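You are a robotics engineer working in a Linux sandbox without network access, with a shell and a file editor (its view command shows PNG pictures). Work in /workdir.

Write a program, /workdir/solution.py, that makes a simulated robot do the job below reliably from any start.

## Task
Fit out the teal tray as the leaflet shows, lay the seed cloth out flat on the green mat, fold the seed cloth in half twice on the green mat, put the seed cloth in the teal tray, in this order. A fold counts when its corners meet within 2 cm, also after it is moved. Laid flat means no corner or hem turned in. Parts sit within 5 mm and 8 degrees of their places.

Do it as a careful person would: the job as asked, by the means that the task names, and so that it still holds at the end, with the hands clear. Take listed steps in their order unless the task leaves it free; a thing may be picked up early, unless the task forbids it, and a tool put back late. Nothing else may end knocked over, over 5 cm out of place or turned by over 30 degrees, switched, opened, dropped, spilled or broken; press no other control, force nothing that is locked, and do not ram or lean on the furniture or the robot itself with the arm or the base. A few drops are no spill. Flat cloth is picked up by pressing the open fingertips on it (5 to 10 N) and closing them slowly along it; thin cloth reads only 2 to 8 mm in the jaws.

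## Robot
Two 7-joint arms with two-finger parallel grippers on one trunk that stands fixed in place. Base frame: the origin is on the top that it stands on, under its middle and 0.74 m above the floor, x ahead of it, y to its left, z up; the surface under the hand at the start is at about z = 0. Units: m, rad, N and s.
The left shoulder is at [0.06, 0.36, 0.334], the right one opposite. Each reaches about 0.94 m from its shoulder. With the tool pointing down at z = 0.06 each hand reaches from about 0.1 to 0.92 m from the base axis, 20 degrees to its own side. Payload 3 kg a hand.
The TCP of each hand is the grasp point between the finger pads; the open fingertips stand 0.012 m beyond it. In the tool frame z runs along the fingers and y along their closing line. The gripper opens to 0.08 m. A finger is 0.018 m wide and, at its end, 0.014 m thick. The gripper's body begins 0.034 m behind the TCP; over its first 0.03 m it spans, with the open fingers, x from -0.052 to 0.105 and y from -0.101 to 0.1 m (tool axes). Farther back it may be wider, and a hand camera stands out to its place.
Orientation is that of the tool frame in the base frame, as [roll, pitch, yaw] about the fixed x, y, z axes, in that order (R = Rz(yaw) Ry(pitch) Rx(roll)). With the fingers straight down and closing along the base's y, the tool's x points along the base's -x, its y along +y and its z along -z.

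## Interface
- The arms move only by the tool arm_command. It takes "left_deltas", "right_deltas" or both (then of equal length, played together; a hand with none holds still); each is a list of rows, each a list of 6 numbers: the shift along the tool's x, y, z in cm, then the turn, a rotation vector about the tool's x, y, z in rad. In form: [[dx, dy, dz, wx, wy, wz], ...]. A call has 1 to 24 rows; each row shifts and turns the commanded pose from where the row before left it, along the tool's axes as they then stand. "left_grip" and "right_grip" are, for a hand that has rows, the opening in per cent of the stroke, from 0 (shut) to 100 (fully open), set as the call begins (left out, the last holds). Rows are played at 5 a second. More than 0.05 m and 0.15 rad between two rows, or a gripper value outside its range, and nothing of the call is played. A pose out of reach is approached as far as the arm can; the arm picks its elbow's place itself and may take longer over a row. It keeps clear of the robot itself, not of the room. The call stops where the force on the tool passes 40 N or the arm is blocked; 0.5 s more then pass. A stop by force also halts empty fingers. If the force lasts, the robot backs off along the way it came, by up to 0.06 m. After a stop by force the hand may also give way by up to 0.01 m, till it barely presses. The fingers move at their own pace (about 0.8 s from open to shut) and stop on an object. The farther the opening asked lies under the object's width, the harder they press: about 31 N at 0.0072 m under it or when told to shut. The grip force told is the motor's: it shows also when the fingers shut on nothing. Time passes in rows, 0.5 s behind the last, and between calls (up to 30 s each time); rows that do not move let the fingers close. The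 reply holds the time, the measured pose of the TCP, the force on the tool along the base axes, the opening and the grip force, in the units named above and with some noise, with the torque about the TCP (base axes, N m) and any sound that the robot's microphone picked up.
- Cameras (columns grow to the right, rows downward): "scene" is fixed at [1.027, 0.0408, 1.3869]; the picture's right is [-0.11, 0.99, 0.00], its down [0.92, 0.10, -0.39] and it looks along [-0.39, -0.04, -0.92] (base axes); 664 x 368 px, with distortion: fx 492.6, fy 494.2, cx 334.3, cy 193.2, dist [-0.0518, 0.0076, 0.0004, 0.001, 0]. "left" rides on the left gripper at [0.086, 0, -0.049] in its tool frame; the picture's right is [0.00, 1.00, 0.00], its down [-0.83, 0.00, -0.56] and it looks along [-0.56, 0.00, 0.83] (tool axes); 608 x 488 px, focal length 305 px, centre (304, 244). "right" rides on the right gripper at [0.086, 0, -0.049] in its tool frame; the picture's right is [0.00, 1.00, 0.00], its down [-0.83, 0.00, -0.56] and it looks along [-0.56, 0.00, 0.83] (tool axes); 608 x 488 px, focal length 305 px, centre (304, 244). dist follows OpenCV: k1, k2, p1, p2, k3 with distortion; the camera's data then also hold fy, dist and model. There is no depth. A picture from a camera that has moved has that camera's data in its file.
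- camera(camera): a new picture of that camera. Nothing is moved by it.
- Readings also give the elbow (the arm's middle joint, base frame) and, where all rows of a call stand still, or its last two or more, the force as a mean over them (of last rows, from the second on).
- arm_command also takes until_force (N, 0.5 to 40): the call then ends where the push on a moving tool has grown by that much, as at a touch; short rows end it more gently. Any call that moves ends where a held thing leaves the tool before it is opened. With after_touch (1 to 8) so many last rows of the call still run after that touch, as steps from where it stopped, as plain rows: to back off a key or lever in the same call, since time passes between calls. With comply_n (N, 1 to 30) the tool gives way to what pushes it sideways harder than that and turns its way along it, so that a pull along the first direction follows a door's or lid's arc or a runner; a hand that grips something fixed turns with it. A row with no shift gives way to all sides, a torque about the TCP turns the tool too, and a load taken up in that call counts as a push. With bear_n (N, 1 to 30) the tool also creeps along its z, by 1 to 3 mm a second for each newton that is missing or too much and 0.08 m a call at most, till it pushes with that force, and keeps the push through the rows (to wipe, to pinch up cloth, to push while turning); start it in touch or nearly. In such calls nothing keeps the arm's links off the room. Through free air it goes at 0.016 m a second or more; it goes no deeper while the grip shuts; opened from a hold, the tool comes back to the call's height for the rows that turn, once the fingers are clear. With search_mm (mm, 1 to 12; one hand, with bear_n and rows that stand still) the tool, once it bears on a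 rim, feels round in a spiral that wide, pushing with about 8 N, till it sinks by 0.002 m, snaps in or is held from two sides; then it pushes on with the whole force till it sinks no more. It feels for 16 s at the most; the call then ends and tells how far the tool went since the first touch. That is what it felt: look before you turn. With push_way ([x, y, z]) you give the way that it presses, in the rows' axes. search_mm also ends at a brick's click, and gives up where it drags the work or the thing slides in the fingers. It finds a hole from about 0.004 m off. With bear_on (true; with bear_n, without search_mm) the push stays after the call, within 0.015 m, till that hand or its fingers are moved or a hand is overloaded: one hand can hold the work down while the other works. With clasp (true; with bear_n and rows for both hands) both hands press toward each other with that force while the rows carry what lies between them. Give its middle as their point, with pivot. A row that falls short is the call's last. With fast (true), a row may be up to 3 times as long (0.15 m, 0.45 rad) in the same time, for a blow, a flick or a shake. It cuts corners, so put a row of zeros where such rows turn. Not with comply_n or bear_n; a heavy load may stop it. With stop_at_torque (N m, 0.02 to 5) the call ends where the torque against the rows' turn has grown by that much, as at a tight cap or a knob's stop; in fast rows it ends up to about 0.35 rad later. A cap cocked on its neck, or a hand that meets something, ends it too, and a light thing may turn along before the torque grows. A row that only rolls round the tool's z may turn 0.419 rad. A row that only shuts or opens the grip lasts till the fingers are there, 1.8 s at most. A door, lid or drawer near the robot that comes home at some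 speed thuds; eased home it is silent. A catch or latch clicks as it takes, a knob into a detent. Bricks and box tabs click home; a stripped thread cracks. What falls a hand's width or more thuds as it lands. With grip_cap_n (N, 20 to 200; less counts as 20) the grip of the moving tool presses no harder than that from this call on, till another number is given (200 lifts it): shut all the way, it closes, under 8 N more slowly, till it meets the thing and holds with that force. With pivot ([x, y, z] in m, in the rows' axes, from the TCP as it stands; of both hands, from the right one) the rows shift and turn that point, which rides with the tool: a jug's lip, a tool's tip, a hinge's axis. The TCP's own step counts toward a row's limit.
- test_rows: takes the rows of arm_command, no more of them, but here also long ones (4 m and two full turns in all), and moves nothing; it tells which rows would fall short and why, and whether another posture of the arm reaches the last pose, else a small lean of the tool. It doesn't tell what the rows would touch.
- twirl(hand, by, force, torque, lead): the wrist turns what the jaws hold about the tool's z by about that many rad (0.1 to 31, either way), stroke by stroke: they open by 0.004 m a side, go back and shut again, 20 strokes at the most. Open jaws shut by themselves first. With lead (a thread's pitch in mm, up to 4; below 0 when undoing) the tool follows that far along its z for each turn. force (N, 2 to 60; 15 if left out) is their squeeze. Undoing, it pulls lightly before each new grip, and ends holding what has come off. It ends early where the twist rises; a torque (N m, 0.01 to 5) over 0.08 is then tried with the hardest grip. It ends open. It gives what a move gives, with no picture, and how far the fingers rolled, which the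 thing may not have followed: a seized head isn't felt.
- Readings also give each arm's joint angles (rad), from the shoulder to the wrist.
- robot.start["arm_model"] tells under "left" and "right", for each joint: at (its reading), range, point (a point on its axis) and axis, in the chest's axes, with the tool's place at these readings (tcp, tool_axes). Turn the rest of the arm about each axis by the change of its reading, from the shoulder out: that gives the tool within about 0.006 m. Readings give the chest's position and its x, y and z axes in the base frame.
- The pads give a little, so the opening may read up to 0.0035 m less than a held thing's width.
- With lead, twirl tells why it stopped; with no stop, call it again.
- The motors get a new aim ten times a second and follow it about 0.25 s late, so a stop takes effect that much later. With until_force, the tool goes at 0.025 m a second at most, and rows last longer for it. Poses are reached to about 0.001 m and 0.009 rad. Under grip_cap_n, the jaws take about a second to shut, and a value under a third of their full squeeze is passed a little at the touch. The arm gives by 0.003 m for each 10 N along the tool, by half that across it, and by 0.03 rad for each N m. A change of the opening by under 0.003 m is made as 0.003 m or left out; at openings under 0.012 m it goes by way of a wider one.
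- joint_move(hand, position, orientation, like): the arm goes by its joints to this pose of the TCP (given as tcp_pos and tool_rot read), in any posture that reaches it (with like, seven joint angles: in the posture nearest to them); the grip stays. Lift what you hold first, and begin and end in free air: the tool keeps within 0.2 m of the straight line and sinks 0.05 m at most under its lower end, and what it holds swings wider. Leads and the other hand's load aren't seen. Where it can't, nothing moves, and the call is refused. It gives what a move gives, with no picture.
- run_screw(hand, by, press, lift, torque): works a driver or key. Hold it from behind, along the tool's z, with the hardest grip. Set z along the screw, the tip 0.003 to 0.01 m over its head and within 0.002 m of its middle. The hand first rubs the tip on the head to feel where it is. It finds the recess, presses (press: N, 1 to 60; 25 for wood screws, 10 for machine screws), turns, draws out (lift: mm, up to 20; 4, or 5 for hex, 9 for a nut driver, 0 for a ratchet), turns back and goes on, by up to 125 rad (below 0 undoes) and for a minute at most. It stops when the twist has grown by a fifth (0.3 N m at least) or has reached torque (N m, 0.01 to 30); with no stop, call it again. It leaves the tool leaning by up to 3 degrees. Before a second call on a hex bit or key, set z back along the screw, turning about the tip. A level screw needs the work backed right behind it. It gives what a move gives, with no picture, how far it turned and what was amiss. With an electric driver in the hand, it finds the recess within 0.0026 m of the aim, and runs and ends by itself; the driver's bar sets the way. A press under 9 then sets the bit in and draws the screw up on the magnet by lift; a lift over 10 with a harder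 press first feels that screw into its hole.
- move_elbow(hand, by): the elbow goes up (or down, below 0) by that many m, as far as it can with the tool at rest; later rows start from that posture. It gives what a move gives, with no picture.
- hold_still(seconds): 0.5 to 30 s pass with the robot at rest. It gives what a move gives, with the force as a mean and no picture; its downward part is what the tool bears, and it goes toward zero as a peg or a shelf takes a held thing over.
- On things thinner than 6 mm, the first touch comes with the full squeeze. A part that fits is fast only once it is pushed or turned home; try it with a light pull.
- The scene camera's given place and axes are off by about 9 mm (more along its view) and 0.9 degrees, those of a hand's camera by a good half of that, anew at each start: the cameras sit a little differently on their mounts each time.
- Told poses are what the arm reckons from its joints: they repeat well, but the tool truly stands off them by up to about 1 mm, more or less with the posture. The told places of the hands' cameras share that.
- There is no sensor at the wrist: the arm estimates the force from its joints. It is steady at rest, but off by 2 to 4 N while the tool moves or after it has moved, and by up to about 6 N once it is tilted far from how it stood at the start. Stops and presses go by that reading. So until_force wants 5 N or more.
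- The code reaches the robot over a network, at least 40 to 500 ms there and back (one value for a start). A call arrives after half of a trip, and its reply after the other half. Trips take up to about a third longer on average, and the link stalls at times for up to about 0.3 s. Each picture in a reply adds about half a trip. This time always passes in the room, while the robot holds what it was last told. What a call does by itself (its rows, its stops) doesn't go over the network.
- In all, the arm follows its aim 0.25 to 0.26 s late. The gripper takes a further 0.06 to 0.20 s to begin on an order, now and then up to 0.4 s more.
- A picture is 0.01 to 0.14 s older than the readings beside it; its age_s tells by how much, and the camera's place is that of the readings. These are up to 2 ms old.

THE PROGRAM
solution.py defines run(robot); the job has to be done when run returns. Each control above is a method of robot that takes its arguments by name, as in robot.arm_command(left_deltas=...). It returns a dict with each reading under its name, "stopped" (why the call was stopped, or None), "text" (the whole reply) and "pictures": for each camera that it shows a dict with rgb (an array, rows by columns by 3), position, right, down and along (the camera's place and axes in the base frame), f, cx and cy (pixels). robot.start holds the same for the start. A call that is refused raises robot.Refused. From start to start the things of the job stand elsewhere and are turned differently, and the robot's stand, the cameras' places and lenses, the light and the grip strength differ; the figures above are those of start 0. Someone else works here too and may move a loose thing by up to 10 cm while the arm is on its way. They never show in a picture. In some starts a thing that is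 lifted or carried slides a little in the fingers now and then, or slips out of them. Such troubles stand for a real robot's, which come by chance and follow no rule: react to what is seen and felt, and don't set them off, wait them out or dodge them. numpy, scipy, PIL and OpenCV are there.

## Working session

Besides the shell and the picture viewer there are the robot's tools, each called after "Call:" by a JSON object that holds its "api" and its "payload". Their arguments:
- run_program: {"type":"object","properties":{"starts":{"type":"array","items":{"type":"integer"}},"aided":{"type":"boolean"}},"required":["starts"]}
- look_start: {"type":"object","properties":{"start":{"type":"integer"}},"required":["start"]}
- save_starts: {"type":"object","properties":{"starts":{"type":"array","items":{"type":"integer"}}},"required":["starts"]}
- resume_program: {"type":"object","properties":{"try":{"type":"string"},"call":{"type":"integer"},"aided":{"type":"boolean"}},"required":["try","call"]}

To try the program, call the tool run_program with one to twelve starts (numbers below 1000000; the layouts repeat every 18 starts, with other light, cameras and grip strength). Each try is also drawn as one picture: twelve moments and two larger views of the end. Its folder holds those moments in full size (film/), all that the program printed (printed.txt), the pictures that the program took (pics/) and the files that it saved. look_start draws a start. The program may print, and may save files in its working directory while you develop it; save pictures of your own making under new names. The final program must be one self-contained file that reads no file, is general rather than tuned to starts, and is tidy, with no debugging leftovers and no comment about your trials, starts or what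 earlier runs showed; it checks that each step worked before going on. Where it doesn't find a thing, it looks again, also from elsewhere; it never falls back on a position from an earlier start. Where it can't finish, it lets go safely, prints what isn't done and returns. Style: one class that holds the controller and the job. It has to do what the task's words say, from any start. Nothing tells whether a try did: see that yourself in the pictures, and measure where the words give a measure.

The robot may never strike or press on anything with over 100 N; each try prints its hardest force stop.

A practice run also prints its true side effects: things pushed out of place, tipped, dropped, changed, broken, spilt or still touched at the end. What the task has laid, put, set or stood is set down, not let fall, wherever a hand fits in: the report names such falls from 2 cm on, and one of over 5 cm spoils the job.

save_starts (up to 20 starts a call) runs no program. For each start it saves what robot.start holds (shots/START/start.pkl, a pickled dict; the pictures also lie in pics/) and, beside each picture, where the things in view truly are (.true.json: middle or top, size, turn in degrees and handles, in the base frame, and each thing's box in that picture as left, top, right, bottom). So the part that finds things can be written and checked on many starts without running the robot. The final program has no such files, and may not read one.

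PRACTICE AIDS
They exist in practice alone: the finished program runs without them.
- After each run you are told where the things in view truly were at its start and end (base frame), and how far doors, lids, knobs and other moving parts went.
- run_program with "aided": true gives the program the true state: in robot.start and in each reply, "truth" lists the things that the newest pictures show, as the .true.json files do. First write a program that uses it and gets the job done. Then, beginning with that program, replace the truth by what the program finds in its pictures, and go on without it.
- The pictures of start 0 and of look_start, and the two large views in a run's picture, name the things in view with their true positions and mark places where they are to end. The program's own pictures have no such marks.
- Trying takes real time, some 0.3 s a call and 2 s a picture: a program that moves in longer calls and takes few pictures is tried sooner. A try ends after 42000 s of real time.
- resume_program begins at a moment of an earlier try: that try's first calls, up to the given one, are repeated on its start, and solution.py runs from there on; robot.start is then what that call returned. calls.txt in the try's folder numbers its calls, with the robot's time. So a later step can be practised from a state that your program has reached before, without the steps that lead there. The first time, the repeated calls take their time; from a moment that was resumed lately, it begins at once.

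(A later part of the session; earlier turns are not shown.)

```bash
cd /workdir && cat src/f_parts.py dev/dbg.py dev/r_all.py dev/build.sh dev/sum.sh
```

```text
        self.leaflet = locate_leaflet([self.corrected(view) for view in views[2:4]], self.mat)

    def table(self, pitch=0.004):
        return table_grid((0.16, self.mat[1] - 0.64), (self.mat[0] + 0.27, self.mat[1] + 0.56), pitch)

    def seat(self, slot):
        return beside(self.tray, (0.0, slot), TRAY_FLOOR + LATH[2] / 2)

    def look_round(self, wider=0.0):
        """Find the tray, the board, the laths and the free part of the mat, from three sides."""
        self.rise(HANDS)
        views = []
        for x, aside, z, yaw, pitch in ((0.41, 0.38, 0.33, 0.4, -0.2), (0.5, 0.47, 0.33, 1.57, -0.15), (0.66, 0.25, 0.31, 2.8, -0.1)):
            self.move({hand: camera_pose((x, self.mat[1] + max(aside - wider, 0.25) * SIDE[hand]), z + wider / 2, -yaw * SIDE[hand], pitch)
                       for hand in HANDS}, opening=STROKE)
            views += [self.look(hand) for hand in HANDS]
            self.unwind()
        grid = self.table()
        allowed = np.ones(grid.shape[:2], np.float32)
        if self.leaflet is not None:
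            allowed[(grid @ self.leaflet.normal < self.leaflet.depth) & (np.abs(grid[..., 1] - self.mat[1]) < 0.24)] = 0
        self.tray = locate_tray(views[0::2], grid)
        self.board = locate_board(views[1::2], grid[:-15])
        self.laths = locate_laths(views, grid, allowed, [] if self.tray is None else [self.seat(slot) for slot in SLOTS])
        green = np.any([sample(mat_mask(view.rgb).astype(np.float32), project(view, at(grid, 0.0))) > 0.5 for view in views], 0)
        taken = (covered(grid - self.mat[:2], self.mat[2], np.full(2, self.mat[3] - 0.02), 0.004) > 0.5) & ~green
        self.clearance = 0.004 * cv2.distanceTransform((~taken).astype(np.uint8), cv2.DIST_L2, 3)
        PARTS(self)

    def see_tray(self, hand):
        """Find the tray afresh from above; returns the view."""
        for z in (0.27, 0.37, 0.3):
            self.travel(hand, camera_pose(beside(self.tray, (-0.06, 0.0), 0.0), z, self.tray[3], -0.25))
            view = self.look(hand)
            tray = locate_tray([view], self.table())
            if tray is not None:
                moved, self.tray = np.linalg.norm((tray - self.tray)[:2]), tray
                TRAYERR(self)
                if moved < 0.02:
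                    return view
        raise Trouble("the tray was not found")

    def tray_stayed(self, hand):
        """Whether the tray is still where it was seen."""
        tray, share = fit_tray([self.look(hand)], self.tray)
        NOTE('   stayed', np.round((tray - self.tray)[[0, 1, 3]] * 1000, 1), round(share, 2))
        ahead, aside = (tray - self.tray)[:2] @ turned(self.tray[3])[:2, :2]
        return share > 0.3 and abs(ahead) < 0.01 and abs(aside) < 0.004

    # ------------------------------------------------------------ moving rigid things

    def rise(self, hands):
        low = {hand: raised(self.aim[hand], SAFE_HEIGHT - self.aim[hand][2]) for hand in hands
               if self.aim[hand][2] < SAFE_HEIGHT - 0.03}
        if low:
            self.move(low, step=0.03)

    def travel(self, hand, goal):
        """Take one hand to a pose by a way that is clear of the table's things, and park the other."""
        other, start = OTHER[hand], self.aim[hand]
        holding = self.width(hand) < STROKE - 0.01 and self.state[hand + "_grasp_force"] > 5
        self.rise([other])
        parked = pose((0.5, self.mat[1] + SIDE[other] * 0.53 + 0.03), 0.38, -0.3 * SIDE[other])
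        if np.linalg.norm(self.aim[other] - parked) > 0.02:
            self.move({other: parked})
        ends = [raised(p, max(SAFE_HEIGHT - p[2], 0.0)) for p in (start, goal)]
        path = [ends[0], *(shifted(p, (max(0.46 - p[0], 0.0), 0.0)) for p in ends), ends[1], goal]
        if np.linalg.norm((goal - start)[:2]) < 0.12 and min(start[2], goal[2]) > 0.1:
            path = [goal]
        path = [p for p, before in zip(path, [start] + path) if np.linalg.norm(p - before) > 1e-4] or [goal]
        (self.carry if holding else self.move)({hand: path}, step=0.035, rest=1)
        if np.linalg.norm(self.aim[hand] - goal) > 0.004:
            self.move({hand: raised(self.aim[hand], max(0.2 - self.aim[hand][2], 0.0))})
            self.unwind()
            self.move({hand: [ends[1], goal]}, step=0.025, rest=1)
        if np.linalg.norm(self.aim[hand] - goal) > 0.004:
            raise Trouble("the " + hand + " hand could not get to its place")

    def lower(self, hand, goal, clear):
        """Bring a hand down to a pose, feeling its way over the last stretch; returns by how much it fell short."""
        if self.aim[hand][2] > goal[2] + clear + 0.002 and self.move({hand: raised(goal, clear)}, step=0.02):
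            return clear
        for _ in range(4):
            before = self.measured(hand)[2]
            self.move({hand: goal}, step=0.004, until_force=7)
            if self.measured(hand)[2] - goal[2] < 0.006 or before - self.measured(hand)[2] < 0.003:
                break
        LOG('lowered', self, [hand])
        return self.measured(hand)[2] - goal[2]

    def release(self, hand, opening):
        self.stay([hand], 1, opening=opening)
        self.move({hand: shifted(raised(self.aim[hand], 0.06), -0.06 * tool_axes(self.aim[hand])[:2, 2])}, step=0.02)

    # ------------------------------------------------------------ the laths

    def lath_grips(self, hand, lath, offsets):
        """The ways in which a hand can take a lath, the best first; an offset puts its middle ahead of the fingers."""
        grips, boxes = [], self.boxes(lath)
        jaws = ((0.046, 0.0), (0.039, 0.0), (0.032, 0.0), (0.036, 0.005), (0.036, -0.005))
        for turns, offset, (opening, aside) in product(range(-2, 3), offsets, jaws):
            place = pose(lath, lath[2], lath[3] + turns * np.pi, lath[4] * (-1) ** turns)
            p = bringing(pose((offset, aside), 0.0, 0.0), place)
            if not in_reach(hand, p):
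                continue
            tips = finger_points(p, opening)
            floor = max([0.001] + [size[2] for box, size in boxes if beyond_box(tips, box, size).min() < 0.0025])
            depth = min(p[2] - floor - 0.0015, 0.003)
            bite = depth + (0.006 if abs(lath[5]) < 0.25 else 0.003 if abs(lath[5]) < 1.0 else 0.009)
            p[2] += TIP - depth
            missed = sum(np.linalg.norm((miss - p)[:2]) < 0.012 for miss in self.misses)
            if self.room_at(p, skip=lath) > 0.008 and self.room_at(raised(p, 0.1), STROKE) > 0.008 and bite > -0.001:
                worth = 100 * bite + 10 * opening - 20 * abs(aside) - 2 * abs(offset) - 0.05 * abs(p[3] + SIDE[hand] * 0.9) - 0.4 * missed
                grips.append(SimpleNamespace(pose=p, opening=opening, bite=bite, worth=worth,
                                             held=pose((offset, 0.0), depth - TIP, 0.0)))
        return sorted(grips, key=lambda grip: -grip.worth)

    def seating_grips(self, lath):
        """The grips with which the left hand can put a lath straight into the tray."""
        grips = self.lath_grips("left", lath, (0.04,)) if abs(lath[5]) < 0.3 and abs(lath[4]) < 0.04 else []
        return [grip for grip in grips if grip.bite > 0.007 and np.linalg.norm(grip.pose[:2] - shoulder("left")) < 0.75]

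    def take_lath(self, hand, lath, grip):
        """Take a lath, after a last look at it from just above."""
        self.move({hand: self.aim[hand]}, opening=STROKE)
        self.travel(hand, raised(grip.pose, 0.1))
        view = self.look(hand)
        now, share = fit_lath([view], [yellowness(view)], lath, [0.01, 0.01, FIXED, 0.05, FIXED, FIXED], (16, 8, 4, 2))
        NOTE('   hover', hand, np.round((now - lath)[[0, 1, 3]] * 1000, 1), round(share, 2), 'bite %.1f open %.0f s %.0f' % (grip.bite * 1000, grip.opening * 1000, grip.held[0] * 1000))
        if share < 0.25 or np.linalg.norm((now - lath)[:2]) > 0.025:
            raise Trouble("the lath is no longer where it was seen")
        goal = shifted(grip.pose, now - lath) + [0, 0, 0, now[3] - lath[3], 0, 0]
        goal[:2] += (turned(now[3] - lath[3]) - np.eye(3))[:2, :2] @ (grip.pose - lath)[:2]
        self.stay([hand], 1, opening=grip.opening)
        short = self.lower(hand, goal, 0.025)
        if short < grip.bite - 0.0015:
            self.stay([hand], 1, opening=0.0)
            LOG('shut', self, [hand])
            self.move({hand: raised(self.aim[hand], 0.008)}, step=0.004)
            if 0.008 < self.width(hand) < 0.029:
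                self.laths = [other for other in self.laths if other is not lath]
                self.carry({hand: raised(self.aim[hand], 0.06)}, step=0.02)
                LOG('lifted', self, [hand])
                return grip.held - [0, 0, max(short, 0.0), 0, 0, 0]
        self.misses.append(grip.pose)
        self.release(hand, grip.opening)
        raise Trouble("a lath could not be taken")

    def free_place(self, hand, held):
        """Where on the mat a hand can lay its lath for the left hand."""
        places = np.array([pose(self.mat[:2] + [x, y], LATH[2] / 2, yaw)
                           for x, y, yaw in product(*[np.arange(-0.165, 0.17, 0.015)] * 2, np.pi / 4 * np.arange(-4, 5))])
        along, across = (places[:, None, :2] + np.linspace(-0.109, 0.109, 9)[:, None] * way(places[:, 3] + turn).T[:, None]
                         for turn in (0.0, np.pi / 2))
        own, hands = (sample(self.clearance, (spots - self.table()[0, 0])[..., ::-1] / 0.004, 1.0) for spots in (along, across))
        worth = (np.minimum(own.min(1), 0.07) + 0.01 * np.minimum(hands / 0.02, 1).sum(1)
                 - 0.003 * np.abs(places[:, 3] - self.aim[hand][3]) - 0.1 * np.abs(places[:, 1] - self.mat[1] - 0.08))
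        for k in np.argsort(-worth):
            if (own[k].min() < 0.02 or np.abs(along[k] - self.mat[:2]).max() > self.mat[3] / 2 - 0.03
                    or any(beyond_box(along[k], box, size).min() < 0.05 for box, size in self.boxes())):
                continue
            p = bringing(held, places[k])
            if in_reach(hand, p) and self.room_at(p) > 0.003 and self.seating_grips(places[k]):
                return places[k]
        raise Trouble("there is no room on the mat for a lath")

    def lay_lath(self, hand, held):
        """Lay a held lath flat on the mat; returns its place. One that is held on edge is then tipped over."""
        place = self.free_place(hand, held)
        goal = bringing(held, place)
        NOTE('   stage', np.round(place, 3), np.round(goal, 3))
        if self.width(hand) > 0.017:
            self.travel(hand, raised(goal, 0.1))
            self.lower(hand, raised(goal, -0.002), 0.018)
        else:
            side = left_of(way(goal[3])) * np.sign(cross(way(goal[3]), self.mat[:2] - goal[:2]) or 1.0)
            goal = shifted(goal, -0.018 * side)
            self.travel(hand, raised(goal, 0.1))
            self.lower(hand, raised(goal, 0.004), 0.018)
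            self.stay([hand], 1, opening=0.05)
            start = pose(goal, TIP + 0.018, goal[3])
            self.move({hand: [start, shifted(start, 0.036 * side)]}, step=0.006, rest=1)
        self.release(hand, 0.05)
        return place

    def lath_in_hand(self, hand, held):
        """How a lath lies in a hand, seen against the mat, or None if its end is out of sight."""
        self.carry({hand: shifted(self.aim[hand], -0.2 * left_of(way(self.tray[3])))}, rest=1)
        view = seen_from_hand(self.look(hand), self.measured(hand))
        image = yellowness(view)
        points = np.linspace([-0.095, 0, 0], [-0.03, 0, 0], 131) + [0, 0, held[2]]
        yellow = sample(image, project(view, points)[None])[0] > 0.3
        if yellow[:12].any() or not yellow.any():
            return None
        guess = held + [points[yellow.argmax(), 0] + LATH[0] / 2 - held[0], 0, 0, 0, 0, 0]
        now, share = fit_lath([view], [image], guess, [0.01, 0.002, 0.002, 0.01, 0.05, FIXED], (24, 10, 5, 3), LATH - [0.001, 0.0013, 0.001])
        NOTE('   in hand', np.round(now * 1000, 1), round(share, 2), round(held[2] * 1000, 1))
        return now if share > 0.4 else None

    def seat_lath(self, held, slot):
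        """Lower the left hand's lath into a slot."""
        hand = "left"
        for _ in range(3):
            self.see_tray(hand)
            now = self.lath_in_hand(hand, held)
            if now is None:
                break
            goal = bringing(now, self.seat(slot))
            self.carry({hand: [raised(goal, 0.12), raised(goal, 0.07)]}, step=0.03, rest=1)
            if self.tray_stayed(hand):
                short = self.lower(hand, raised(goal, -0.003), 0.04) - 0.003
                NOTE('   short %.1f' % (short * 1000))
                if short < 0.005 and self.holds(hand):
                    self.release(hand, 0.031)
                    return
            self.carry({hand: raised(self.aim[hand], 0.05)}, step=0.02)
        self.lay_lath(hand, held)

    def bring_lath(self, loose, slot):
        """Bring the handiest of the loose laths into a slot, by way of the mat if need be."""
        direct = [(grip.worth, lath, grip) for lath in loose for grip in self.seating_grips(lath)[:1]]
        if not direct:
            options = [(grip.worth - 2 * np.linalg.norm(lath[:2] - self.mat[:2]) - np.linalg.norm(lath[:2] - shoulder(hand)), hand, lath, grip)
                       for lath in loose for hand in HANDS for grip in self.lath_grips(hand, lath, np.arange(-0.09, 0.091, 0.015))[:1]]
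            if not options:
                raise Trouble("no loose lath can be reached")
            _, hand, lath, grip = max(options, key=lambda option: option[0])
            lath = self.lay_lath(hand, self.take_lath(hand, lath, grip))
            direct = [(0.0, lath, self.seating_grips(lath)[0])]
        _, lath, grip = max(direct, key=lambda option: option[0])
        held = self.take_lath("left", lath, grip)
        if self.width("left") > 0.019:
            self.seat_lath(held, slot)
        else:
            self.lay_lath("left", held)

    def fit_laths(self):
        """Fill the tray's four slots."""
        failures = 0
        for _ in range(ROUNDS):
            self.look_round(0.07 * (failures % 3))
            try:
                if self.tray is None:
                    raise Trouble("the tray was not found")
                self.label = None if self.board is None else beside(self.board, HOLDER, BOARD[2] + PLATE_HEIGHT)
                slots = [slot_of(lath, self.tray) for lath in self.laths]
                empty = [slot for slot in SLOTS if slot not in slots]
                if not empty:
                    return
                self.bring_lath([lath for lath, slot in zip(self.laths, slots) if slot is None], empty[0])
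                failures = 0
            except Trouble as trouble:
                NOTE('TROUBLE', trouble)
                failures += 1
                if failures > GIVE_UP: raise
        raise Trouble("the laths are not all in their slots")

    # ------------------------------------------------------------ the label

    def see_label(self, hand, label, lean, height):
        """Look from above at a label that should stand at a place; returns where it stands, or None."""
        self.travel(hand, raised(pose(label, label[2], label[3], lean), height))
        place, share = fit_label(self.look(hand), label, [0.006, 0.006, FIXED, 0.05, FIXED, FIXED], 0.034)
        NOTE('   label', np.round(place * 1000, 1), round(share, 2), [(t['centre'], t['yaw'], t['tilt']) for t in TRUE(self, 'white seed label')])
        return place if share > 0.5 else None

    def take_label(self, hand, lean):
        """Take the label by the edges of its plate; returns its place in the hand."""
        self.move({hand: self.aim[hand]}, opening=STROKE)
        for height in (0.09, 0.05):
            place = self.see_label(hand, self.label, lean, height)
            if place is None:
                raise Trouble("the label was not found")
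            self.label = place
        held = pose((0.0, 0.0), -0.004, 0.0, lean)
        if self.lower(hand, bringing(held, place), 0.03) < 0.005:
            self.stay([hand], 1, opening=0.0)
            LOG('shut', self, [hand])
            if abs(self.width(hand) - PLATE[1]) < 0.006:
                self.label = None
                self.carry({hand: raised(self.aim[hand], 0.035)}, step=0.008)
                return held
        self.release(hand, STROKE)
        raise Trouble("the label could not be taken")

    def seat_label(self, hand, held):
        """Lower a held label into the tray's pocket."""
        for _ in range(5):
            self.see_tray(hand)
            seat = beside(self.tray, POCKET, POCKET_FLOOR + PLATE_HEIGHT)
            self.carry({hand: [raised(bringing(held, seat), z) for z in (0.09, 0.042)]}, step=0.025, rest=1)
            view = self.look(hand)
            now, share = fit_label(seen_from_hand(view, self.measured(hand)), held, [0.002, 0.001, 0.002, 0.05, 0.1, 0.02], 0.0)
            pocket = locate_pocket(view, self.tray)
            NOTE('   in hand', np.round(now * 1000, 1).tolist(), round(share, 2), None if pocket is None else np.round((pocket - seat[:2]) * 1000, 1))
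            held = now if share > 0.5 else held
            if pocket is not None:
                seat[:2] = pocket
                goal = bringing(held, seat)
                self.carry({hand: raised(goal, 0.032)}, step=0.005, rest=1)
                if self.lower(hand, raised(goal, -0.005), 0.04) > 0.012:
                    self.stay([hand], 3, bear_n=12, search_mm=4, push_way=(-UP @ tool_axes(goal)).tolist())
                    LOG('searched', self, [hand])
                    self.lower(hand, pose(self.aim[hand], goal[2] - 0.005, *goal[3:]), 0.04)
                NOTE('   short %.1f' % ((self.measured(hand)[2] - goal[2]) * 1000))
                if abs(self.measured(hand)[2] - goal[2]) < 0.0042 and self.holds(hand):
                    self.release(hand, 0.07)
                    self.label = seat
                    return
            self.carry({hand: raised(self.aim[hand], 0.04)}, step=0.01)
        raise Trouble("the label would not go into the pocket")

    def fit_label(self):
        pocket = beside(self.tray, POCKET, 0.0)
        options = [(max(abs(np.linalg.norm(arm_of(hand, pose(p, 0.0, p[3], lean))) - 0.54) for p in (pocket, self.label))
                    + 0.1 * abs(lean), hand, lean) for hand in HANDS for lean in (-0.2, -0.1, 0.0, 0.1, 0.2)]
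        _, hand, lean = min(options)
        NOTE('   label by', hand, lean)
        self.seat_label(hand, self.take_label(hand, lean))
        self.see_label(hand, self.label, lean, 0.08)


import pickle, time
_T0 = time.time()
_N = [0]
def LOG(tag, job, hands=HANDS):
    s = job.state
    print('%6.1f %-9s' % (s['time'], tag), *['%s %s F%s w%.1f g%.0f |' % (h[0], np.round(np.array(s[h + '_tcp_pos']) * 1000).astype(int), np.round(job.force(h)).astype(int), job.width(h) * 1000, s[h + '_grasp_force']) for h in hands], (s['stopped'] or '')[:110], 'rt%d' % (time.time() - _T0), file=open('log.txt', 'a'))
GIVE_UP = 3; ROUNDS = 12; PASSES = 12
def NOTE(*a, **k):
    print(*a, file=open('log.txt', 'a'), **k)
_move = SproutingTrayJob.move
def move(self, paths, **k):
    goal = {h: np.atleast_2d(p)[-1].copy() for h, p in paths.items()}
    r = _move(self, paths, **k)
    for h in paths:
        off = np.linalg.norm((self.measured(h) - goal[h])[:3])
        if (r or off > 0.008) and 'until_force' not in k and 'bear_n' not in k:
            NOTE('%6.1f SHORT' % self.state['time'], h, np.round(goal[h], 3), 'off %.0f' % (off * 1000), np.round(self.state[h + '_joint angles'], 2), self.state[h + '_elbow'], (r or '')[:150])
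    return r
SproutingTrayJob.move = move
_unw = SproutingTrayJob.unwind
def unwind(self):
    e = {h: np.array(self.state[h + '_joint angles']) for h in HANDS}
    _unw(self)
    for h in HANDS:
        if abs(e[h][2]) > 0.55: NOTE('   unwind', h, np.round(e[h], 2), np.round(self.state[h + '_joint angles'], 2), np.round(1000 * (self.measured(h) - self.aim[h])))
SproutingTrayJob.unwind = unwind
_look = SproutingTrayJob.look
def look(self, hand):
    cam = self.robot.camera
    class R:
        def camera(_, camera):
            r = cam(camera=camera); self._truth = r.get('truth'); return r
    robot, self.robot = self.robot, R()
    try: v = _look(self, hand)
    finally: self.robot = robot
    self._views = getattr(self, '_views', [])[-3:] + [v]
    return v
SproutingTrayJob.look = look
def TRUE(job, name='seed cloth'):
    return [t for t in (getattr(job, '_truth', None) or []) if t['name'] == name]
def SHOW(job, edge, poses={}, text='', dy=0):
    _N[0] += 1
    lo = job.mat[:2] - [0.23, 0.25 - dy]
    grid = table_grid(lo, job.mat[:2] + [0.23, 0.25 + dy], 0.001)
    a, b = [sample(v.rgb, project(v, at(grid, 0.002))) for v in job._views[-2:]]
    im = np.clip(np.where(grid[..., 1:] > job.mat[1], a, b), 0, 255).astype(np.uint8)
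    px = lambda p: (int(round((p[1] - lo[1]) * 1000)), int(round((p[0] - lo[0]) * 1000)))
    if edge is not None:
        for p in edge[::2]: cv2.circle(im, px(p), 0, (0, 0, 255), -1)
        for t in cloth_tips(edge):
            cv2.putText(im, '%d %.1f' % (t.angle, t.corner), px(t.point), 0, 0.4, (0, 0, 160), 1)
        text += ' area %.2f' % (area_of(edge) / CLOTH ** 2)
        sh = shape_of(edge); NOTE('   shape', np.round(sh.sides * 1000), 'blunt %.0f dent %.0f bulge %.0f' % (sh.bluntest, sh.dent * 1000, sh.bulge * 1000))
    for h, p in poses.items():
        d = tool_axes(p)[:2, 1] * 0.022
        cv2.line(im, px(p[:2] - d), px(p[:2] + d), (255, 0, 0) if h == 'left' else (255, 0, 255), 2)
        cv2.line(im, px(p[:2]), px(p[:2] + tool_axes(p)[:2, 0] * 0.05), (255, 0, 0) if h == 'left' else (255, 0, 255), 1)
    tr = TRUE(job)
    for t in tr:
        for k, c in enumerate(t['own_corners']): cv2.circle(im, px(c), 4, (255, 120, 0), 2)
        text += ' open %.2f' % t['lies_open']
        NOTE('   corners', np.round(np.array(t['own_corners']) * 1000).astype(int).tolist(), t['lies_open'], t['top_z'])
    cv2.putText(im, '%d %s' % (_N[0], text), (3, 452), 0, 0.7, (255, 255, 0), 2)
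    cv2.imwrite('show_%02d.png' % _N[0], im[..., ::-1])
    pickle.dump(dict(edge=edge, truth=tr, mat=job.mat, leaflet=job.leaflet, gains=job.gains, mounts=job.mounts, tray=job.tray, board=job.board, laths=job.laths, label=job.label, poses=poses, aim=job.aim), open('show_%02d.pkl' % _N[0], 'wb'))
    NOTE('show', _N[0], text)
def RESUME(robot):
    import base64
    d = pickle.loads(base64.b64decode(_STATE))
    job = SproutingTrayJob.__new__(SproutingTrayJob)
    st = robot.hold_still(seconds=0.5)
    job.__init__(SimpleNamespace(start=st)); job.robot = robot
    for k in ('mat', 'leaflet', 'gains', 'mounts', 'tray', 'aim', 'board', 'laths', 'label'):
        if k in d: setattr(job, k, d[k])
    job.aim = {h: job.measured(h) for h in HANDS}
    job._truth = d['truth']
    if job.tray is not None and len(job.tray) == 3: job.tray = pose(job.tray, 0.0155, job.tray[2])
    return job
_S = [0]
def SNAP(job, tag, cams=HANDS):
    _S[0] += 1
    ims = []
    for c in cams:
        r = job.robot.camera(camera=c)
        if r.get('truth'): job._truth = r['truth']
        im = np.array(r['pictures'][c]['rgb'])
        im = im[130:450, 104:504] if c != 'scene' else cv2.resize(im, (577, 320))
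        ims.append(im)
    im = np.ascontiguousarray(np.hstack(ims)[..., ::-1])
    cv2.putText(im, '%d %s' % (_S[0], tag), (3, 310), 0, 0.6, (0, 0, 255), 2)
    cv2.imwrite('snap_%02d.png' % _S[0], im)
    for t in TRUE(job): NOTE('   snap', _S[0], tag, np.round(np.array(t['own_corners']) * 1000).astype(int).tolist(), t['lies_open'], t['top_z'])
def CORNERS(job):
    return np.array(TRUE(job)[0]['own_corners'])[:, :2]
def TRUE_TRAY(job):
    for st in (job._truth or []), (job.robot.start.get('truth') or []):
        for t in st:
            if t['name'] == 'teal tray' and 'centre' in t:
                yaw = np.radians(t['yaw'] - 90); job.tray = pose(np.array(t['centre'][:2]) + 0.007 * way(yaw), 0.0155, yaw); return
def TRAYERR(job):
    tt = [t for t in TRUE(job, 'teal tray') if 'top' in t]
    NOTE('   tray', np.round(job.tray[:2] * 1000, 1), '%.1f' % np.degrees(job.tray[3]), *[(t['top'], t['yaw']) for t in tt])
def PARTS(job):
    NOTE('%6.1f round' % job.state['time'], 'board', None if job.board is None else np.round(job.board[:4], 3), 'rt%d' % (time.time() - _T0))
    if job.tray is not None: TRAYERR(job)
    for l in job.laths: NOTE('     lath', np.round(l[:3] * 1000), np.round(np.degrees(l[3:])), None if job.tray is None else slot_of(l, job.tray))
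def CN(job, tag, ahead=0.0, look=True):
    if look: job.look('left')
    for t in TRUE(job):
        c = np.array(t['own_corners']); d = np.linalg.norm(c[:, None] - c, axis=-1)[np.triu_indices(4, 1)]
        if d.max() > 0.2 and np.sort(d)[1] < 0.1:
            pairs = [np.array(np.triu_indices(4, 1))[:, k] for k in np.argsort(d)[:2]]
            v = [(c[p[np.argmin(c[p, 2])]] - c[p[np.argmax(c[p, 2])]]) @ turned(ahead) for p in pairs]
            NOTE('   CN', tag, 'pairs', np.round(np.array(v) * 1000).astype(int).tolist(), 'max %.0f' % (np.sort(d)[1] * 1000), t['top_z'])
        else:
            NOTE('   CN', tag, np.round(c.mean(0) * 1000).astype(int).tolist(), np.round((c - c.mean(0)) @ turned(ahead) * 1000).astype(int).tolist(), 'max %.0f' % (d.max() * 1000), t['top_z'])

def run(robot):
    job = SproutingTrayJob(robot)
    job.survey()
    try:
        job.fit_laths()
        NOTE('LATHS DONE')
        job.fit_label()
    except Trouble as e:
        print(e); NOTE('TROUBLE', e)
        job.stay(HANDS, 1, opening=STROKE); job.rise(HANDS)
    try:
        job.misses = []
        job.rise(HANDS)
        edge = job.lay_flat()
        for fold in FOLDS:
            job.fold(edge, fold)
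            edge = job.see_cloth(); CN(job, 'FOLDED', fold.facing + np.pi / 4, False)
        SHOW(job, edge, {}, 'stack')
        job.see_tray('left')
        job.stow(edge, 0.0)
        job.move({'left': camera_pose(job.tray[:2] + [0, 0.12], 0.3, -np.pi / 2)}, opening=STROKE)
        CN(job, 'END', np.pi / 2); job._views = job._views[-1:] * 2; SHOW(job, None, {}, 'end', 0.25)
    except Trouble as e:
        print(e); NOTE('TROUBLE', e)
#!/bin/bash
# build.sh runner [show.pkl]
cd /workdir; cat src/*.py dev/dbg.py > solution.py
if [ -n "$2" ]; then python3 - "$2" >> solution.py <<'P'
import sys,pickle,base64
d=pickle.load(open(sys.argv[1],'rb')); d.pop('edge',None)
print('_STATE = %r'%base64.b64encode(pickle.dumps(d)))
P
fi
cat dev/$1.py >> solution.py; python3 -m py_compile solution.py; date
#!/bin/bash
cd /workdir; n=${1:-$(ls -d runs/* | tail -1 | sed 's/runs.//; s/_.*//')}
for d in runs/${n}_*; do echo "== $d: $(grep '^show' $d/log.txt | sed 's/show [0-9]* //; s/ *area / /; s/ open.*//' | tr '\n' ' ')"; grep -E 'TROUBLE|CN (FOLDED|END|spine|turned)|slip ' $d/log.txt | cut -c1-150; done
```

```bash
cd /workdir && ls runs | tail -15; ls runs/041_start7 | head -50; cat runs/041_start7/log.txt | cut -c1-220 | head -90
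```

```text
036_start10
037_start10
038_start10
039_start10
040_start10
041_start0
041_start1
041_start11
041_start12
041_start13
041_start14
041_start3
041_start4
041_start7
041_start9
calls.txt
film
film.png
log.txt
pics
printed.txt
show_01.pkl
show_01.png
show_02.pkl
show_02.png
show_03.pkl
show_03.png
show_04.pkl
show_04.png
show_05.pkl
show_05.png
show_06.pkl
show_06.png
show_07.pkl
show_07.png
show_08.pkl
show_08.png
show_09.pkl
show_09.png
show_10.pkl
show_10.png
show_11.pkl
show_11.png
show_12.pkl
show_12.png
snap_01.png
snap_02.png
snap_03.png
snap_04.png
snap_05.png
solution.py
   unwind left [ 0.89 -0.18 -0.62  2.39 -0.14  1.11 -0.04] [ 0.25 -0.15  0.01  2.39 -0.03  1.1  -0.13] [ 0.  0. -0.  2.  1.  2.]
  20.8 round board [ 0.518 -0.408  0.004 -0.022] rt29
   tray [515.1 232. ] -2.1 ([0.515, 0.232, 0.016], 88.0)
     lath [ 549. -380.   21.] [-1.  0. -2.] None
     lath [ 511. -317.   23.] [ 4.  0. -5.] None
     lath [ 548. -434.   22.] [-1.  0. 13.] None
     lath [ 456. -515.   18.] [16. -3. 43.] None
   hover right [-2.4  1.1  1.5] 0.54 bite 9.0 open 46 s 0
  40.9 lowered   r [ 508 -315   32] F[0 2 0] w46.0 g0 |  rt42
  42.1 shut      r [ 508 -315   31] F[0 2 0] w23.0 g34 |  rt43
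  44.4 lifted    r [ 507 -316  101] F[-1  0  0] w23.0 g34 |  rt45
   stage [0.465 0.054 0.006 0.    0.    0.   ] [0.465 0.054 0.015 0.    0.    0.   ]
  51.5 lowered   r [464  54  16] F[0 0 5] w23.0 g34 |  rt54
   hover left [ 4.5  1.1 -0.4] 0.64 bite 9.0 open 46 s 40
  69.8 lowered   l [429  56  15] F[-2  1 -1] w46.0 g0 |  rt67
  71.0 shut      l [429  56  15] F[-2  1  0] w23.0 g34 |  rt68
  73.3 lifted    l [429  56  82] F[-1  2 -1] w23.0 g34 |  rt71
   tray [515.2 232.4] -2.1 ([0.515, 0.232, 0.016], 88.0)
   in hand [39.9  2.2 -9.4 12.4  8.  -0. ] 0.67 -9.0
   stayed [  2.9  -0.  -10.9] 1.0
  86.2 lowered   l [478 310  19] F[0 2 0] w23.0 g34 | stopped in row 11 (left hand): the force on the tool changed by as much as was asked; the commanded pose now l rt86
   short -0.3
  98.5 round board [ 0.519 -0.409  0.004 -0.02 ] rt106
   tray [514.8 232.5] -2.4 ([0.515, 0.233, 0.016], 88.0)
     lath [ 549. -381.   22.] [-1.  0. -6.] None
     lath [ 548. -435.   24.] [ -1.   1. -17.] None
     lath [518. 310.  10.] [-2. -0.  3.] 0.078
     lath [ 457. -515.   19.] [16. -3. 43.] None
   hover right [-0.7  1.3 -1.7] 0.59 bite 9.0 open 46 s 0
 118.9 lowered   r [ 546 -381   29] F[0 1 0] w46.0 g0 |  rt120
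 120.5 shut      r [ 546 -381   29] F[0 1 1] w23.0 g34 |  rt121
 122.8 lifted    r [ 546 -381   97] F[1 0 0] w23.0 g34 |  rt124
   stage [0.465 0.054 0.006 0.    0.    0.   ] [0.465 0.054 0.015 0.    0.    0.   ]
 131.1 lowered   r [466  54  13] F[1 0 0] w23.0 g34 | stopped in row 5 (right hand): the force on the tool changed by as much as was asked; the commanded pose now l rt136
   hover left [ 6.4 -1.2 -1.6] 0.6 bite 9.0 open 46 s 40
 149.3 lowered   l [428  55  13] F[0 0 0] w46.0 g0 |  rt152
 151.0 shut      l [428  55  14] F[-1  0  0] w23.0 g34 |  rt154
 153.3 lifted    l [428  55  81] F[-2  3 -1] w23.0 g34 |  rt157
   tray [515.1 233.3] -2.4 ([0.515, 0.233, 0.016], 88.0)
   in hand [42.7  0.4 -8.9  2.  28.7  0. ] 0.69 -9.0
   stayed [  0.   -0.  -11.1] 0.7
 166.7 lowered   l [473 261  17] F[-2  0  1] w23.0 g34 | stopped in row 3 (left hand): the force on the tool changed by as much as was asked; the commanded pose now li rt172
   short -0.5
   unwind right [ 0.88 -0.34 -1.    2.41 -0.42  1.14 -0.25] [-0.08 -0.18 -0.08  2.43 -0.14  1.07 -0.48] [ 1. -0.  0. -2.  1. -2.]
 181.4 round board [ 0.518 -0.409  0.004 -0.02 ] rt189
   tray [514.4 234.1] -2.9 ([0.514, 0.234, 0.016], 87.0)
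     lath [519. 311.  11.] [ -3.   0. -11.] 0.078
     lath [515. 259.  10.] [-3. -0. -1.] 0.026
     lath [ 548. -434.   22.] [-1.  0.  7.] None
     lath [ 449. -514.   13.] [16. -4. 71.] None
   hover right [ 8.3  2.  -6.5] 0.43 bite 12.0 open 46 s 0
 201.4 lowered   r [ 458 -512   22] F[1 2 0] w46.0 g0 |  rt203
 202.6 shut      r [ 458 -512   22] F[1 1 0] w12.1 g34 |  rt204
 204.9 lifted    r [ 457 -512   90] F[ 1  1 -1] w12.1 g34 |  rt207
   stage [0.465 0.054 0.006 0.    0.    0.   ] [0.465 0.054 0.015 0.    0.    0.   ]
 213.4 lowered   r [465  72  19] F[1 1 0] w12.1 g34 |  rt217
   hover left [ -1.7   4.8 -25.2] 0.62 bite 9.0 open 46 s 40
 234.2 lowered   l [424  60  15] F[0 1 0] w46.0 g0 |  rt232
 235.5 shut      l [424  60  15] F[0 1 0] w23.0 g34 |  rt233
 237.7 lifted    l [423  61  83] F[-2  1 -1] w23.0 g34 |  rt236
   tray [514.8 234.4] -2.8 ([0.514, 0.234, 0.016], 87.0)
   in hand [39.7  2.7 -9.7 20.3 13.9 -0. ] 0.63 -9.1
   stayed [0.  0.2 1.7] 1.0
 249.8 lowered   l [474 209  21] F[-1  1  0] w23.0 g34 | stopped in row 10 (left hand): the force on the tool changed by as much as was asked; the commanded pose now l rt250
   short 1.7
 261.2 round board [ 0.518 -0.406  0.004 -0.034] rt265
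   tray [514.5 234.1] -2.8 ([0.514, 0.234, 0.016], 87.0)
     lath [519. 311.  10.] [-3.  0.  1.] 0.078
     lath [516. 259.  10.] [-3.  0.  1.] 0.026
     lath [ 548. -434.   22.] [ -2.   1. -16.] None
     lath [514. 208.   9.] [ -3.   0. -11.] -0.026
   hover right [-0.1  2.4 -3.7] 0.46 bite 6.0 open 46 s 0
 281.7 lowered   r [ 548 -430   32] F[0 1 0] w46.0 g0 |  rt279
 282.9 shut      r [ 548 -430   32] F[0 2 0] w23.0 g34 |  rt280
 285.2 lifted    r [ 547 -431   99] F[ 1  1 -1] w23.0 g34 |  rt283
   stage [0.465 0.054 0.006 0.    0.    0.   ] [0.465 0.054 0.015 0.    0.    0.   ]
 293.3 lowered   r [463  55  16] F[1 0 4] w23.0 g34 |  rt293
   hover left [-0.7  0.3 -3.6] 0.6 bite 9.0 open 46 s 40
 312.2 lowered   l [423  54  15] F[0 1 2] w45.6 g0 |  rt308
 313.6 shut      l [423  54  15] F[-1  1  1] w0.0 g24 |  rt309
TROUBLE a lath could not be taken
   unwind left [-0.22 -0.15  0.6   2.26  0.08  1.21 -0.08] [ 0.37 -0.13  0.02  2.27  0.    1.2  -0.01] [ 0. -0. -0. -1.  4. -4.]
   unwind right [ 0.63 -0.36 -0.68  2.44 -0.44  1.02 -1.36] [-0.05 -0.28 -0.03  2.46 -0.19  0.96 -1.54] [ 0. -1.  0.  1.  2. -4.]
 331.4 round board [ 0.518 -0.406  0.004 -0.035] rt328
   tray [514.4 234. ] -2.8 ([0.514, 0.234, 0.016], 87.0)
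     lath [519. 311.  10.] [-3.  0.  4.] 0.078
     lath [515. 259.  10.] [-3. -0. -0.] 0.026
     lath [514. 208.  10.] [ -3.  -0. -13.] -0.026
     lath [555.  27.   7.] [-1.  0. -0.] None
   hover left [1.4 1.7 2.5] 0.79 bite 9.0 open 46 s 40
```

```bash
cd /workdir && cat runs/041_start7/log.txt | cut -c1-200 | sed -n 90,260p | grep -v unwind
```

```text
   hover left [1.4 1.7 2.5] 0.79 bite 9.0 open 46 s 40
 351.7 lowered   l [517  28  17] F[-2  2  0] w45.6 g0 |  rt346
 353.0 shut      l [517  28  17] F[-1  2  1] w23.0 g34 |  rt350
 355.2 lifted    l [516  29  85] F[-1  1 -1] w23.0 g34 |  rt358
   tray [514.6 234.4] -2.8 ([0.514, 0.234, 0.016], 87.0)
   in hand [ 39.1   3.1 -16.8  33.2  64.8   0. ] 0.79 -9.3
   stayed [1.3 0.3 1.6] 1.0
 366.9 lowered   l [470 156  24] F[0 2 0] w23.0 g34 | stopped in row 10 (left hand): the force on the tool changed by as much as was asked; the commanded pose now l rt372
   short -0.3
 378.2 round board [ 0.518 -0.406  0.004 -0.034] rt386
   tray [514.2 232.8] -2.8 ([0.514, 0.233, 0.016], 87.0)
     lath [518. 309.  11.] [ -3.   0. -11.] 0.078
     lath [515. 258.  10.] [-3. -0.  0.] 0.026
     lath [514. 207.  10.] [ -3.   0. -11.] -0.026
     lath [510. 153.  14.] [ -4.  -0. -18.] None
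   hover left [-0.6  1.  -5. ] 0.98 bite 6.0 open 36 s 0
 397.7 lowered   l [510 159  23] F[-2  2  2] w36.3 g0 |  rt399
 398.7 shut      l [510 158  24] F[-2  1  2] w25.4 g34 |  rt400
 401.0 lifted    l [509 159  91] F[ 0  2 -3] w25.4 g34 |  rt403
   stage [0.465 0.054 0.006 0.    0.    0.   ] [0.465 0.054 0.015 0.    0.    0.   ]
 406.9 lowered   l [465  54  18] F[-1  2  1] w25.4 g34 | stopped in row 5 (left hand): the force on the tool changed by as much as was asked; the commanded pose now li rt410
   hover left [-1.4 -0.   4.2] 0.6 bite 9.0 open 46 s 40
 423.4 lowered   l [504  54  16] F[-1  2  1] w46.0 g0 |  rt425
 424.6 shut      l [504  53  15] F[-1  1  0] w23.0 g34 |  rt429
 426.8 lifted    l [503  54  83] F[-1  1 -1] w23.0 g34 |  rt434
   tray [514.5 235.1] -2.8 ([0.514, 0.235, 0.016], 87.0)
   in hand [ 39.6   2.8 -10.5  20.1  13.7  -0. ] 0.64 -9.8
   stayed [0.4 0.5 0.9] 1.0
 442.5 lowered   l [471 157  22] F[-1  1  0] w23.0 g34 | stopped in row 10 (left hand): the force on the tool changed by as much as was asked; the commanded pose now l rt453
   short 2.2
 456.9 round board [ 0.517 -0.406  0.004 -0.033] rt469
   tray [513.6 232.8] -2.6 ([0.514, 0.233, 0.016], 87.0)
     lath [514. 258.  10.] [-3. -0. -1.] 0.026
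     lath [518. 309.  11.] [ -3.   0. -11.] 0.078
     lath [513. 207.  10.] [-2.  0.  0.] -0.026
     lath [510. 153.  15.] [ -4.  -1. -17.] None
   hover left [-1.4  0.8 -5.5] 0.98 bite 6.0 open 36 s 0
 476.7 lowered   l [509 158  23] F[-2  1  1] w36.3 g0 |  rt482
 477.9 shut      l [509 158  23] F[-2  0  1] w25.4 g34 |  rt483
 480.2 lifted    l [508 159  92] F[ 0  2 -1] w25.4 g34 |  rt486
   stage [0.465 0.054 0.006 0.    0.    0.   ] [0.465 0.054 0.015 0.    0.    0.   ]
 486.1 lowered   l [465  54  19] F[0 0 0] w25.0 g34 | stopped in row 5 (left hand): the force on the tool changed by as much as was asked; the commanded pose now li rt493
   hover left [-0.1  0.5  2.6] 0.52 bite 9.0 open 46 s 40
 502.2 lowered   l [504  54  14] F[-1  0  1] w46.0 g0 |  rt507
 503.6 shut      l [504  54  14] F[-1  0  2] w23.0 g34 |  rt513
 505.9 lifted    l [504  54  82] F[-1  2  0] w23.0 g34 |  rt518
   tray [513.7 234.8] -2.7 ([0.514, 0.235, 0.016], 87.0)
   in hand [ 38.7   3.8 -13.3  34.2  53.7   0. ] 0.71 -9.0
   stayed [1.2 0.3 2. ] 1.0
 521.8 lowered   l [471 156  22] F[1 2 0] w23.0 g34 | stopped in row 10 (left hand): the force on the tool changed by as much as was asked; the commanded pose now l rt538
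   short 0.6
 534.6 round board [ 0.517 -0.406  0.004 -0.035] rt553
   tray [513.  232.6] -2.5 ([0.513, 0.233, 0.016], 88.0)
     lath [514. 257.  10.] [-2. -0. -1.] 0.026
     lath [517. 309.  11.] [ -3.  -0. -11.] 0.078
     lath [513. 206.  10.] [ -2.   0. -10.] -0.026
     lath [509. 152.  14.] [ -4.  -1. -16.] None
   hover left [-0.8  0.6 -5.6] 0.97 bite 6.0 open 36 s 0
 554.3 lowered   l [509 158  24] F[-1  2  0] w35.9 g0 |  rt566
 555.4 shut      l [509 157  24] F[-1  1  0] w25.4 g34 |  rt568
 557.6 lifted    l [509 159  91] F[-1 -1 -3] w25.4 g34 |  rt570
   stage [0.465 0.054 0.006 0.    0.    0.   ] [0.465 0.054 0.015 0.    0.    0.   ]
 563.6 lowered   l [465  54  19] F[0 2 0] w25.0 g34 | stopped in row 5 (left hand): the force on the tool changed by as much as was asked; the commanded pose now li rt579
   hover left [-0.4 -0.2  4.4] 0.61 bite 9.0 open 46 s 40
 580.3 lowered   l [504  54  15] F[-2  3  0] w46.0 g0 |  rt593
 582.0 shut      l [504  54  15] F[-1  3  0] w23.0 g34 |  rt599
 584.3 lifted    l [504  55  84] F[ 0  1 -1] w23.0 g34 |  rt605
   tray [513.3 234.2] -2.6 ([0.513, 0.234, 0.016], 88.0)
   in hand [ 39.1   3.6 -12.8  28.7  48.9   0. ] 0.71 -9.0
   stayed [0.6 0.1 0.2] 1.0
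 600.3 lowered   l [470 156  22] F[-1  2  0] w23.0 g34 | stopped in row 11 (left hand): the force on the tool changed by as much as was asked; the commanded pose now l rt624
   short 1.4
 614.5 round board [ 0.518 -0.406  0.004 -0.033] rt639
   tray [512.2 231.9] -2.1 ([0.512, 0.232, 0.016], 88.0)
     lath [513. 257.  10.] [-2. -0. -1.] 0.026
     lath [516. 309.  10.] [-2.  0.  1.] 0.078
     lath [512. 206.  10.] [ -2.   0. -11.] -0.026
     lath [508. 152.  15.] [ -4.  -1. -17.] None
   hover left [-1.8  1.1 -4.6] 1.0 bite 6.0 open 36 s 0
 634.4 lowered   l [507 158  24] F[1 0 0] w35.9 g0 |  rt653
 635.6 shut      l [507 157  24] F[ 1 -1  1] w25.4 g35 |  rt654
 637.8 lifted    l [507 158  92] F[-1  2 -1] w25.0 g35 |  rt656
   stage [0.465 0.054 0.006 0.    0.    0.   ] [0.465 0.054 0.015 0.    0.    0.   ]
 645.1 lowered   l [465  54  19] F[-1  1  1] w25.0 g34 | stopped in row 2 (left hand): the force on the tool changed by as much as was asked; the commanded pose now li rt666
   hover left [ 0.3 -0.   1.5] 0.55 bite 9.0 open 46 s 40
 661.3 lowered   l [505  54  15] F[0 1 2] w46.0 g0 |  rt679
 662.5 shut      l [505  54  15] F[0 1 2] w23.0 g34 |  rt684
 664.8 lifted    l [504  54  82] F[-2  2 -1] w23.0 g33 |  rt689
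   tray [512.7 233.9] -2.1 ([0.512, 0.234, 0.016], 88.0)
   in hand [ 38.8   3.2 -12.7  26.6  44.5   0. ] 0.71 -9.0
   stayed [0.4 0.5 0.5] 1.0
 680.7 lowered   l [470 155  22] F[-1  0  1] w23.0 g33 | stopped in row 10 (left hand): the force on the tool changed by as much as was asked; the commanded pose now l rt708
   short 1.1
 693.8 round board [ 0.517 -0.406  0.004 -0.034] rt722
   tray [511.7 231.2] -1.9 ([0.512, 0.231, 0.016], 88.0)
     lath [515. 308.  10.] [-2.  0.  0.] 0.078
     lath [512. 256.  10.] [-2. -0.  0.] 0.026
     lath [512. 205.  10.] [ -2.   0. -11.] -0.026
     lath [509. 151.  14.] [ -4.  -0. -17.] None
   hover left [-0.   1.  -4.1] 0.98 bite 6.0 open 36 s 0
 713.2 lowered   l [510 156  23] F[ 0  3 -2] w36.3 g0 |  rt735
 714.3 shut      l [510 156  23] F[-1  2 -1] w25.4 g34 |  rt736
 716.7 lifted    l [509 157  91] F[ 1  1 -2] w25.0 g34 |  rt739
   stage [0.465 0.054 0.006 0.    0.    0.   ] [0.465 0.054 0.015 0.    0.    0.   ]
 722.9 lowered   l [466  53  18] F[-2  0  0] w25.0 g34 | stopped in row 5 (left hand): the force on the tool changed by as much as was asked; the commanded pose now li rt747
   hover left [-1.9  2.   4.8] 0.62 bite 9.0 open 46 s 40
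 739.2 lowered   l [502  57  15] F[-2  1  1] w46.0 g0 |  rt761
 740.4 shut      l [502  57  15] F[-2  1  1] w23.0 g34 |  rt765
 742.6 lifted    l [502  57  82] F[-1  2  0] w23.0 g34 |  rt770
   tray [512.3 232.6] -2.0 ([0.512, 0.233, 0.016], 88.0)
   in hand [ 38.3   3.4 -14.5  27.4  72.    0. ] 0.75 -9.0
   stayed [1.1 0.3 1.3] 1.0
 758.8 lowered   l [468 154  22] F[0 2 2] w23.0 g34 | stopped in row 11 (left hand): the force on the tool changed by as much as was asked; the commanded pose now l rt790
   short 0.4
 772.4 round board [ 0.517 -0.406  0.004 -0.034] rt805
   tray [510.9 230.9] -1.9 ([0.511, 0.231, 0.016], 88.0)
     lath [514. 308.  10.] [-2.  0.  1.] 0.078
     lath [511. 256.  10.] [-2. -0. -1.] 0.026
     lath [511. 204.  10.] [ -2.   0. -12.] -0.026
     lath [508. 151.  14.] [ -3.  -0. -17.] None
   hover left [-0.8  1.  -3.3] 0.98 bite 6.0 open 36 s 0
 791.5 lowered   l [507 156  23] F[ 0  1 -1] w36.3 g0 |  rt818
 792.5 shut      l [507 156  23] F[-1  0 -1] w25.4 g34 |  rt819
 794.8 lifted    l [507 157  91] F[-2  1  0] w25.4 g34 |  rt821
   stage [0.465 0.054 0.006 0.    0.    0.   ] [0.465 0.054 0.015 0.    0.    0.   ]
 800.7 lowered   l [465  54  19] F[-1  1  0] w25.4 g34 | stopped in row 5 (left hand): the force on the tool changed by as much as was asked; the commanded pose now li rt828
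   hover left [-1.1 -0.1  2.4] 0.57 bite 9.0 open 46 s 40
 817.1 lowered   l [504  54  15] F[-2  1  1] w46.0 g0 |  rt843
 818.9 shut      l [503  54  15] F[-2  1  1] w23.0 g34 |  rt849
 821.1 lifted    l [503  54  82] F[ 0  2 -1] w23.0 g34 |  rt855
   tray [511.6 232.5] -1.9 ([0.511, 0.232, 0.016], 88.0)
   in hand [ 38.8   3.4 -13.5  26.3  58.    0. ] 0.75 -9.0
   stayed [0.6 0.4 0.1] 1.0
 837.0 lowered   l [470 154  22] F[-2  2  1] w23.0 g34 | stopped in row 10 (left hand): the force on the tool changed by as much as was asked; the commanded pose now l rt874
   short 0.5
 849.6 round board [ 0.518 -0.406  0.004 -0.033] rt889
   tray [510.9 231.2] -1.8 ([0.511, 0.231, 0.016], 88.0)
     lath [511. 256.  10.] [-2. -0. -1.] 0.026
     lath [514. 308.  10.] [-2.  0.  1.] 0.078
     lath [511. 205.  10.] [ -2.   0. -11.] -0.026
     lath [509. 151.  14.] [ -3.  -0. -17.] None
   hover left [-0.4  0.9 -4.3] 0.98 bite 6.0 open 36 s 0
 869.7 lowered   l [509 156  24] F[0 2 1] w36.3 g0 |  rt902
 870.9 shut      l [509 156  23] F[-1  2  1] w25.0 g34 |  rt904
 873.2 lifted    l [508 156  91] F[ 0  2 -1] w25.0 g34 |  rt906
   stage [0.465 0.054 0.006 0.    0.    0.   ] [0.465 0.054 0.015 0.    0.    0.   ]
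 879.2 lowered   l [465  53  18] F[-2  2  1] w25.0 g34 | stopped in row 5 (left hand): the force on the tool changed by as much as was asked; the commanded pose now li rt914
   hover left [-1.5 -0.3  7.5] 0.6 bite 9.0 open 46 s 40
 895.7 lowered   l [504  54  15] F[-1  2 -1] w46.0 g0 |  rt930
 896.9 shut      l [504  54  15] F[-1  2 -1] w23.0 g34 |  rt934
 899.2 lifted    l [503  55  83] F[-2  0  0] w23.0 g34 |  rt940
   tray [511.5 232.7] -1.9 ([0.511, 0.232, 0.016], 88.0)
   in hand [ 39.7   0.5 -10.    1.2  28.1   0. ] 0.7 -9.3
   stayed [0.7 0.4 1.6] 1.0
 915.2 lowered   l [468 156  19] F[-2  1  1] w23.0 g34 | stopped in row 11 (left hand): the force on the tool changed by as much as was asked; the commanded pose now l rt958
   short 0.1
TROUBLE the laths are not all in their slots
   shape [155.  68. 111. 100.] blunt 122 dent 12 bulge 20
   corners [[618, -56, 26], [548, -50, 1], [447, -44, 1], [551, -106, 1]] 0.15 0.067
show 1  area 0.12 open 0.15
 929.3 SHORT right [ 0.576 -0.041  0.047  3.413  0.     0.   ] off 10 [ 0.46  0.62  0.1   2.   -0.09  0.54 -2.8 ] [0.2801, -0.241, 0.5441] 
 933.1 pressed   l [459 283 300] F[-2  1  1] w80.0 g0 | r [576 -40  17] F[0 1 6] w44.1 g0 |  rt989
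 935.0 pinch     l [459 283 300] F[-2  1  1] w80.0 g0 | r [583 -61  17] F[1 2 8] w3.5 g34 |  rt1000
 936.1 lifted    l [459 284 300] F[-2  1  1] w80.0 g0 | r [581 -61  24] F[ 2  1 -1] w3.5 g34 |  rt1004
   shape [ 50. 318. 100. 260.] blunt 175 dent 15 bulge 56
   corners [[645, -280, 14], [576, -176, 1], [401, -72, 1], [629, -188, 8]] 0.37 0.049
show 2  area 0.36 open 0.37
 956.7 pressed   l [420 -87  14] F[-1  1  4] w43.7 g0 | r [ 646 -261   13] F[0 1 6] w43.7 g0 |  rt1067
```

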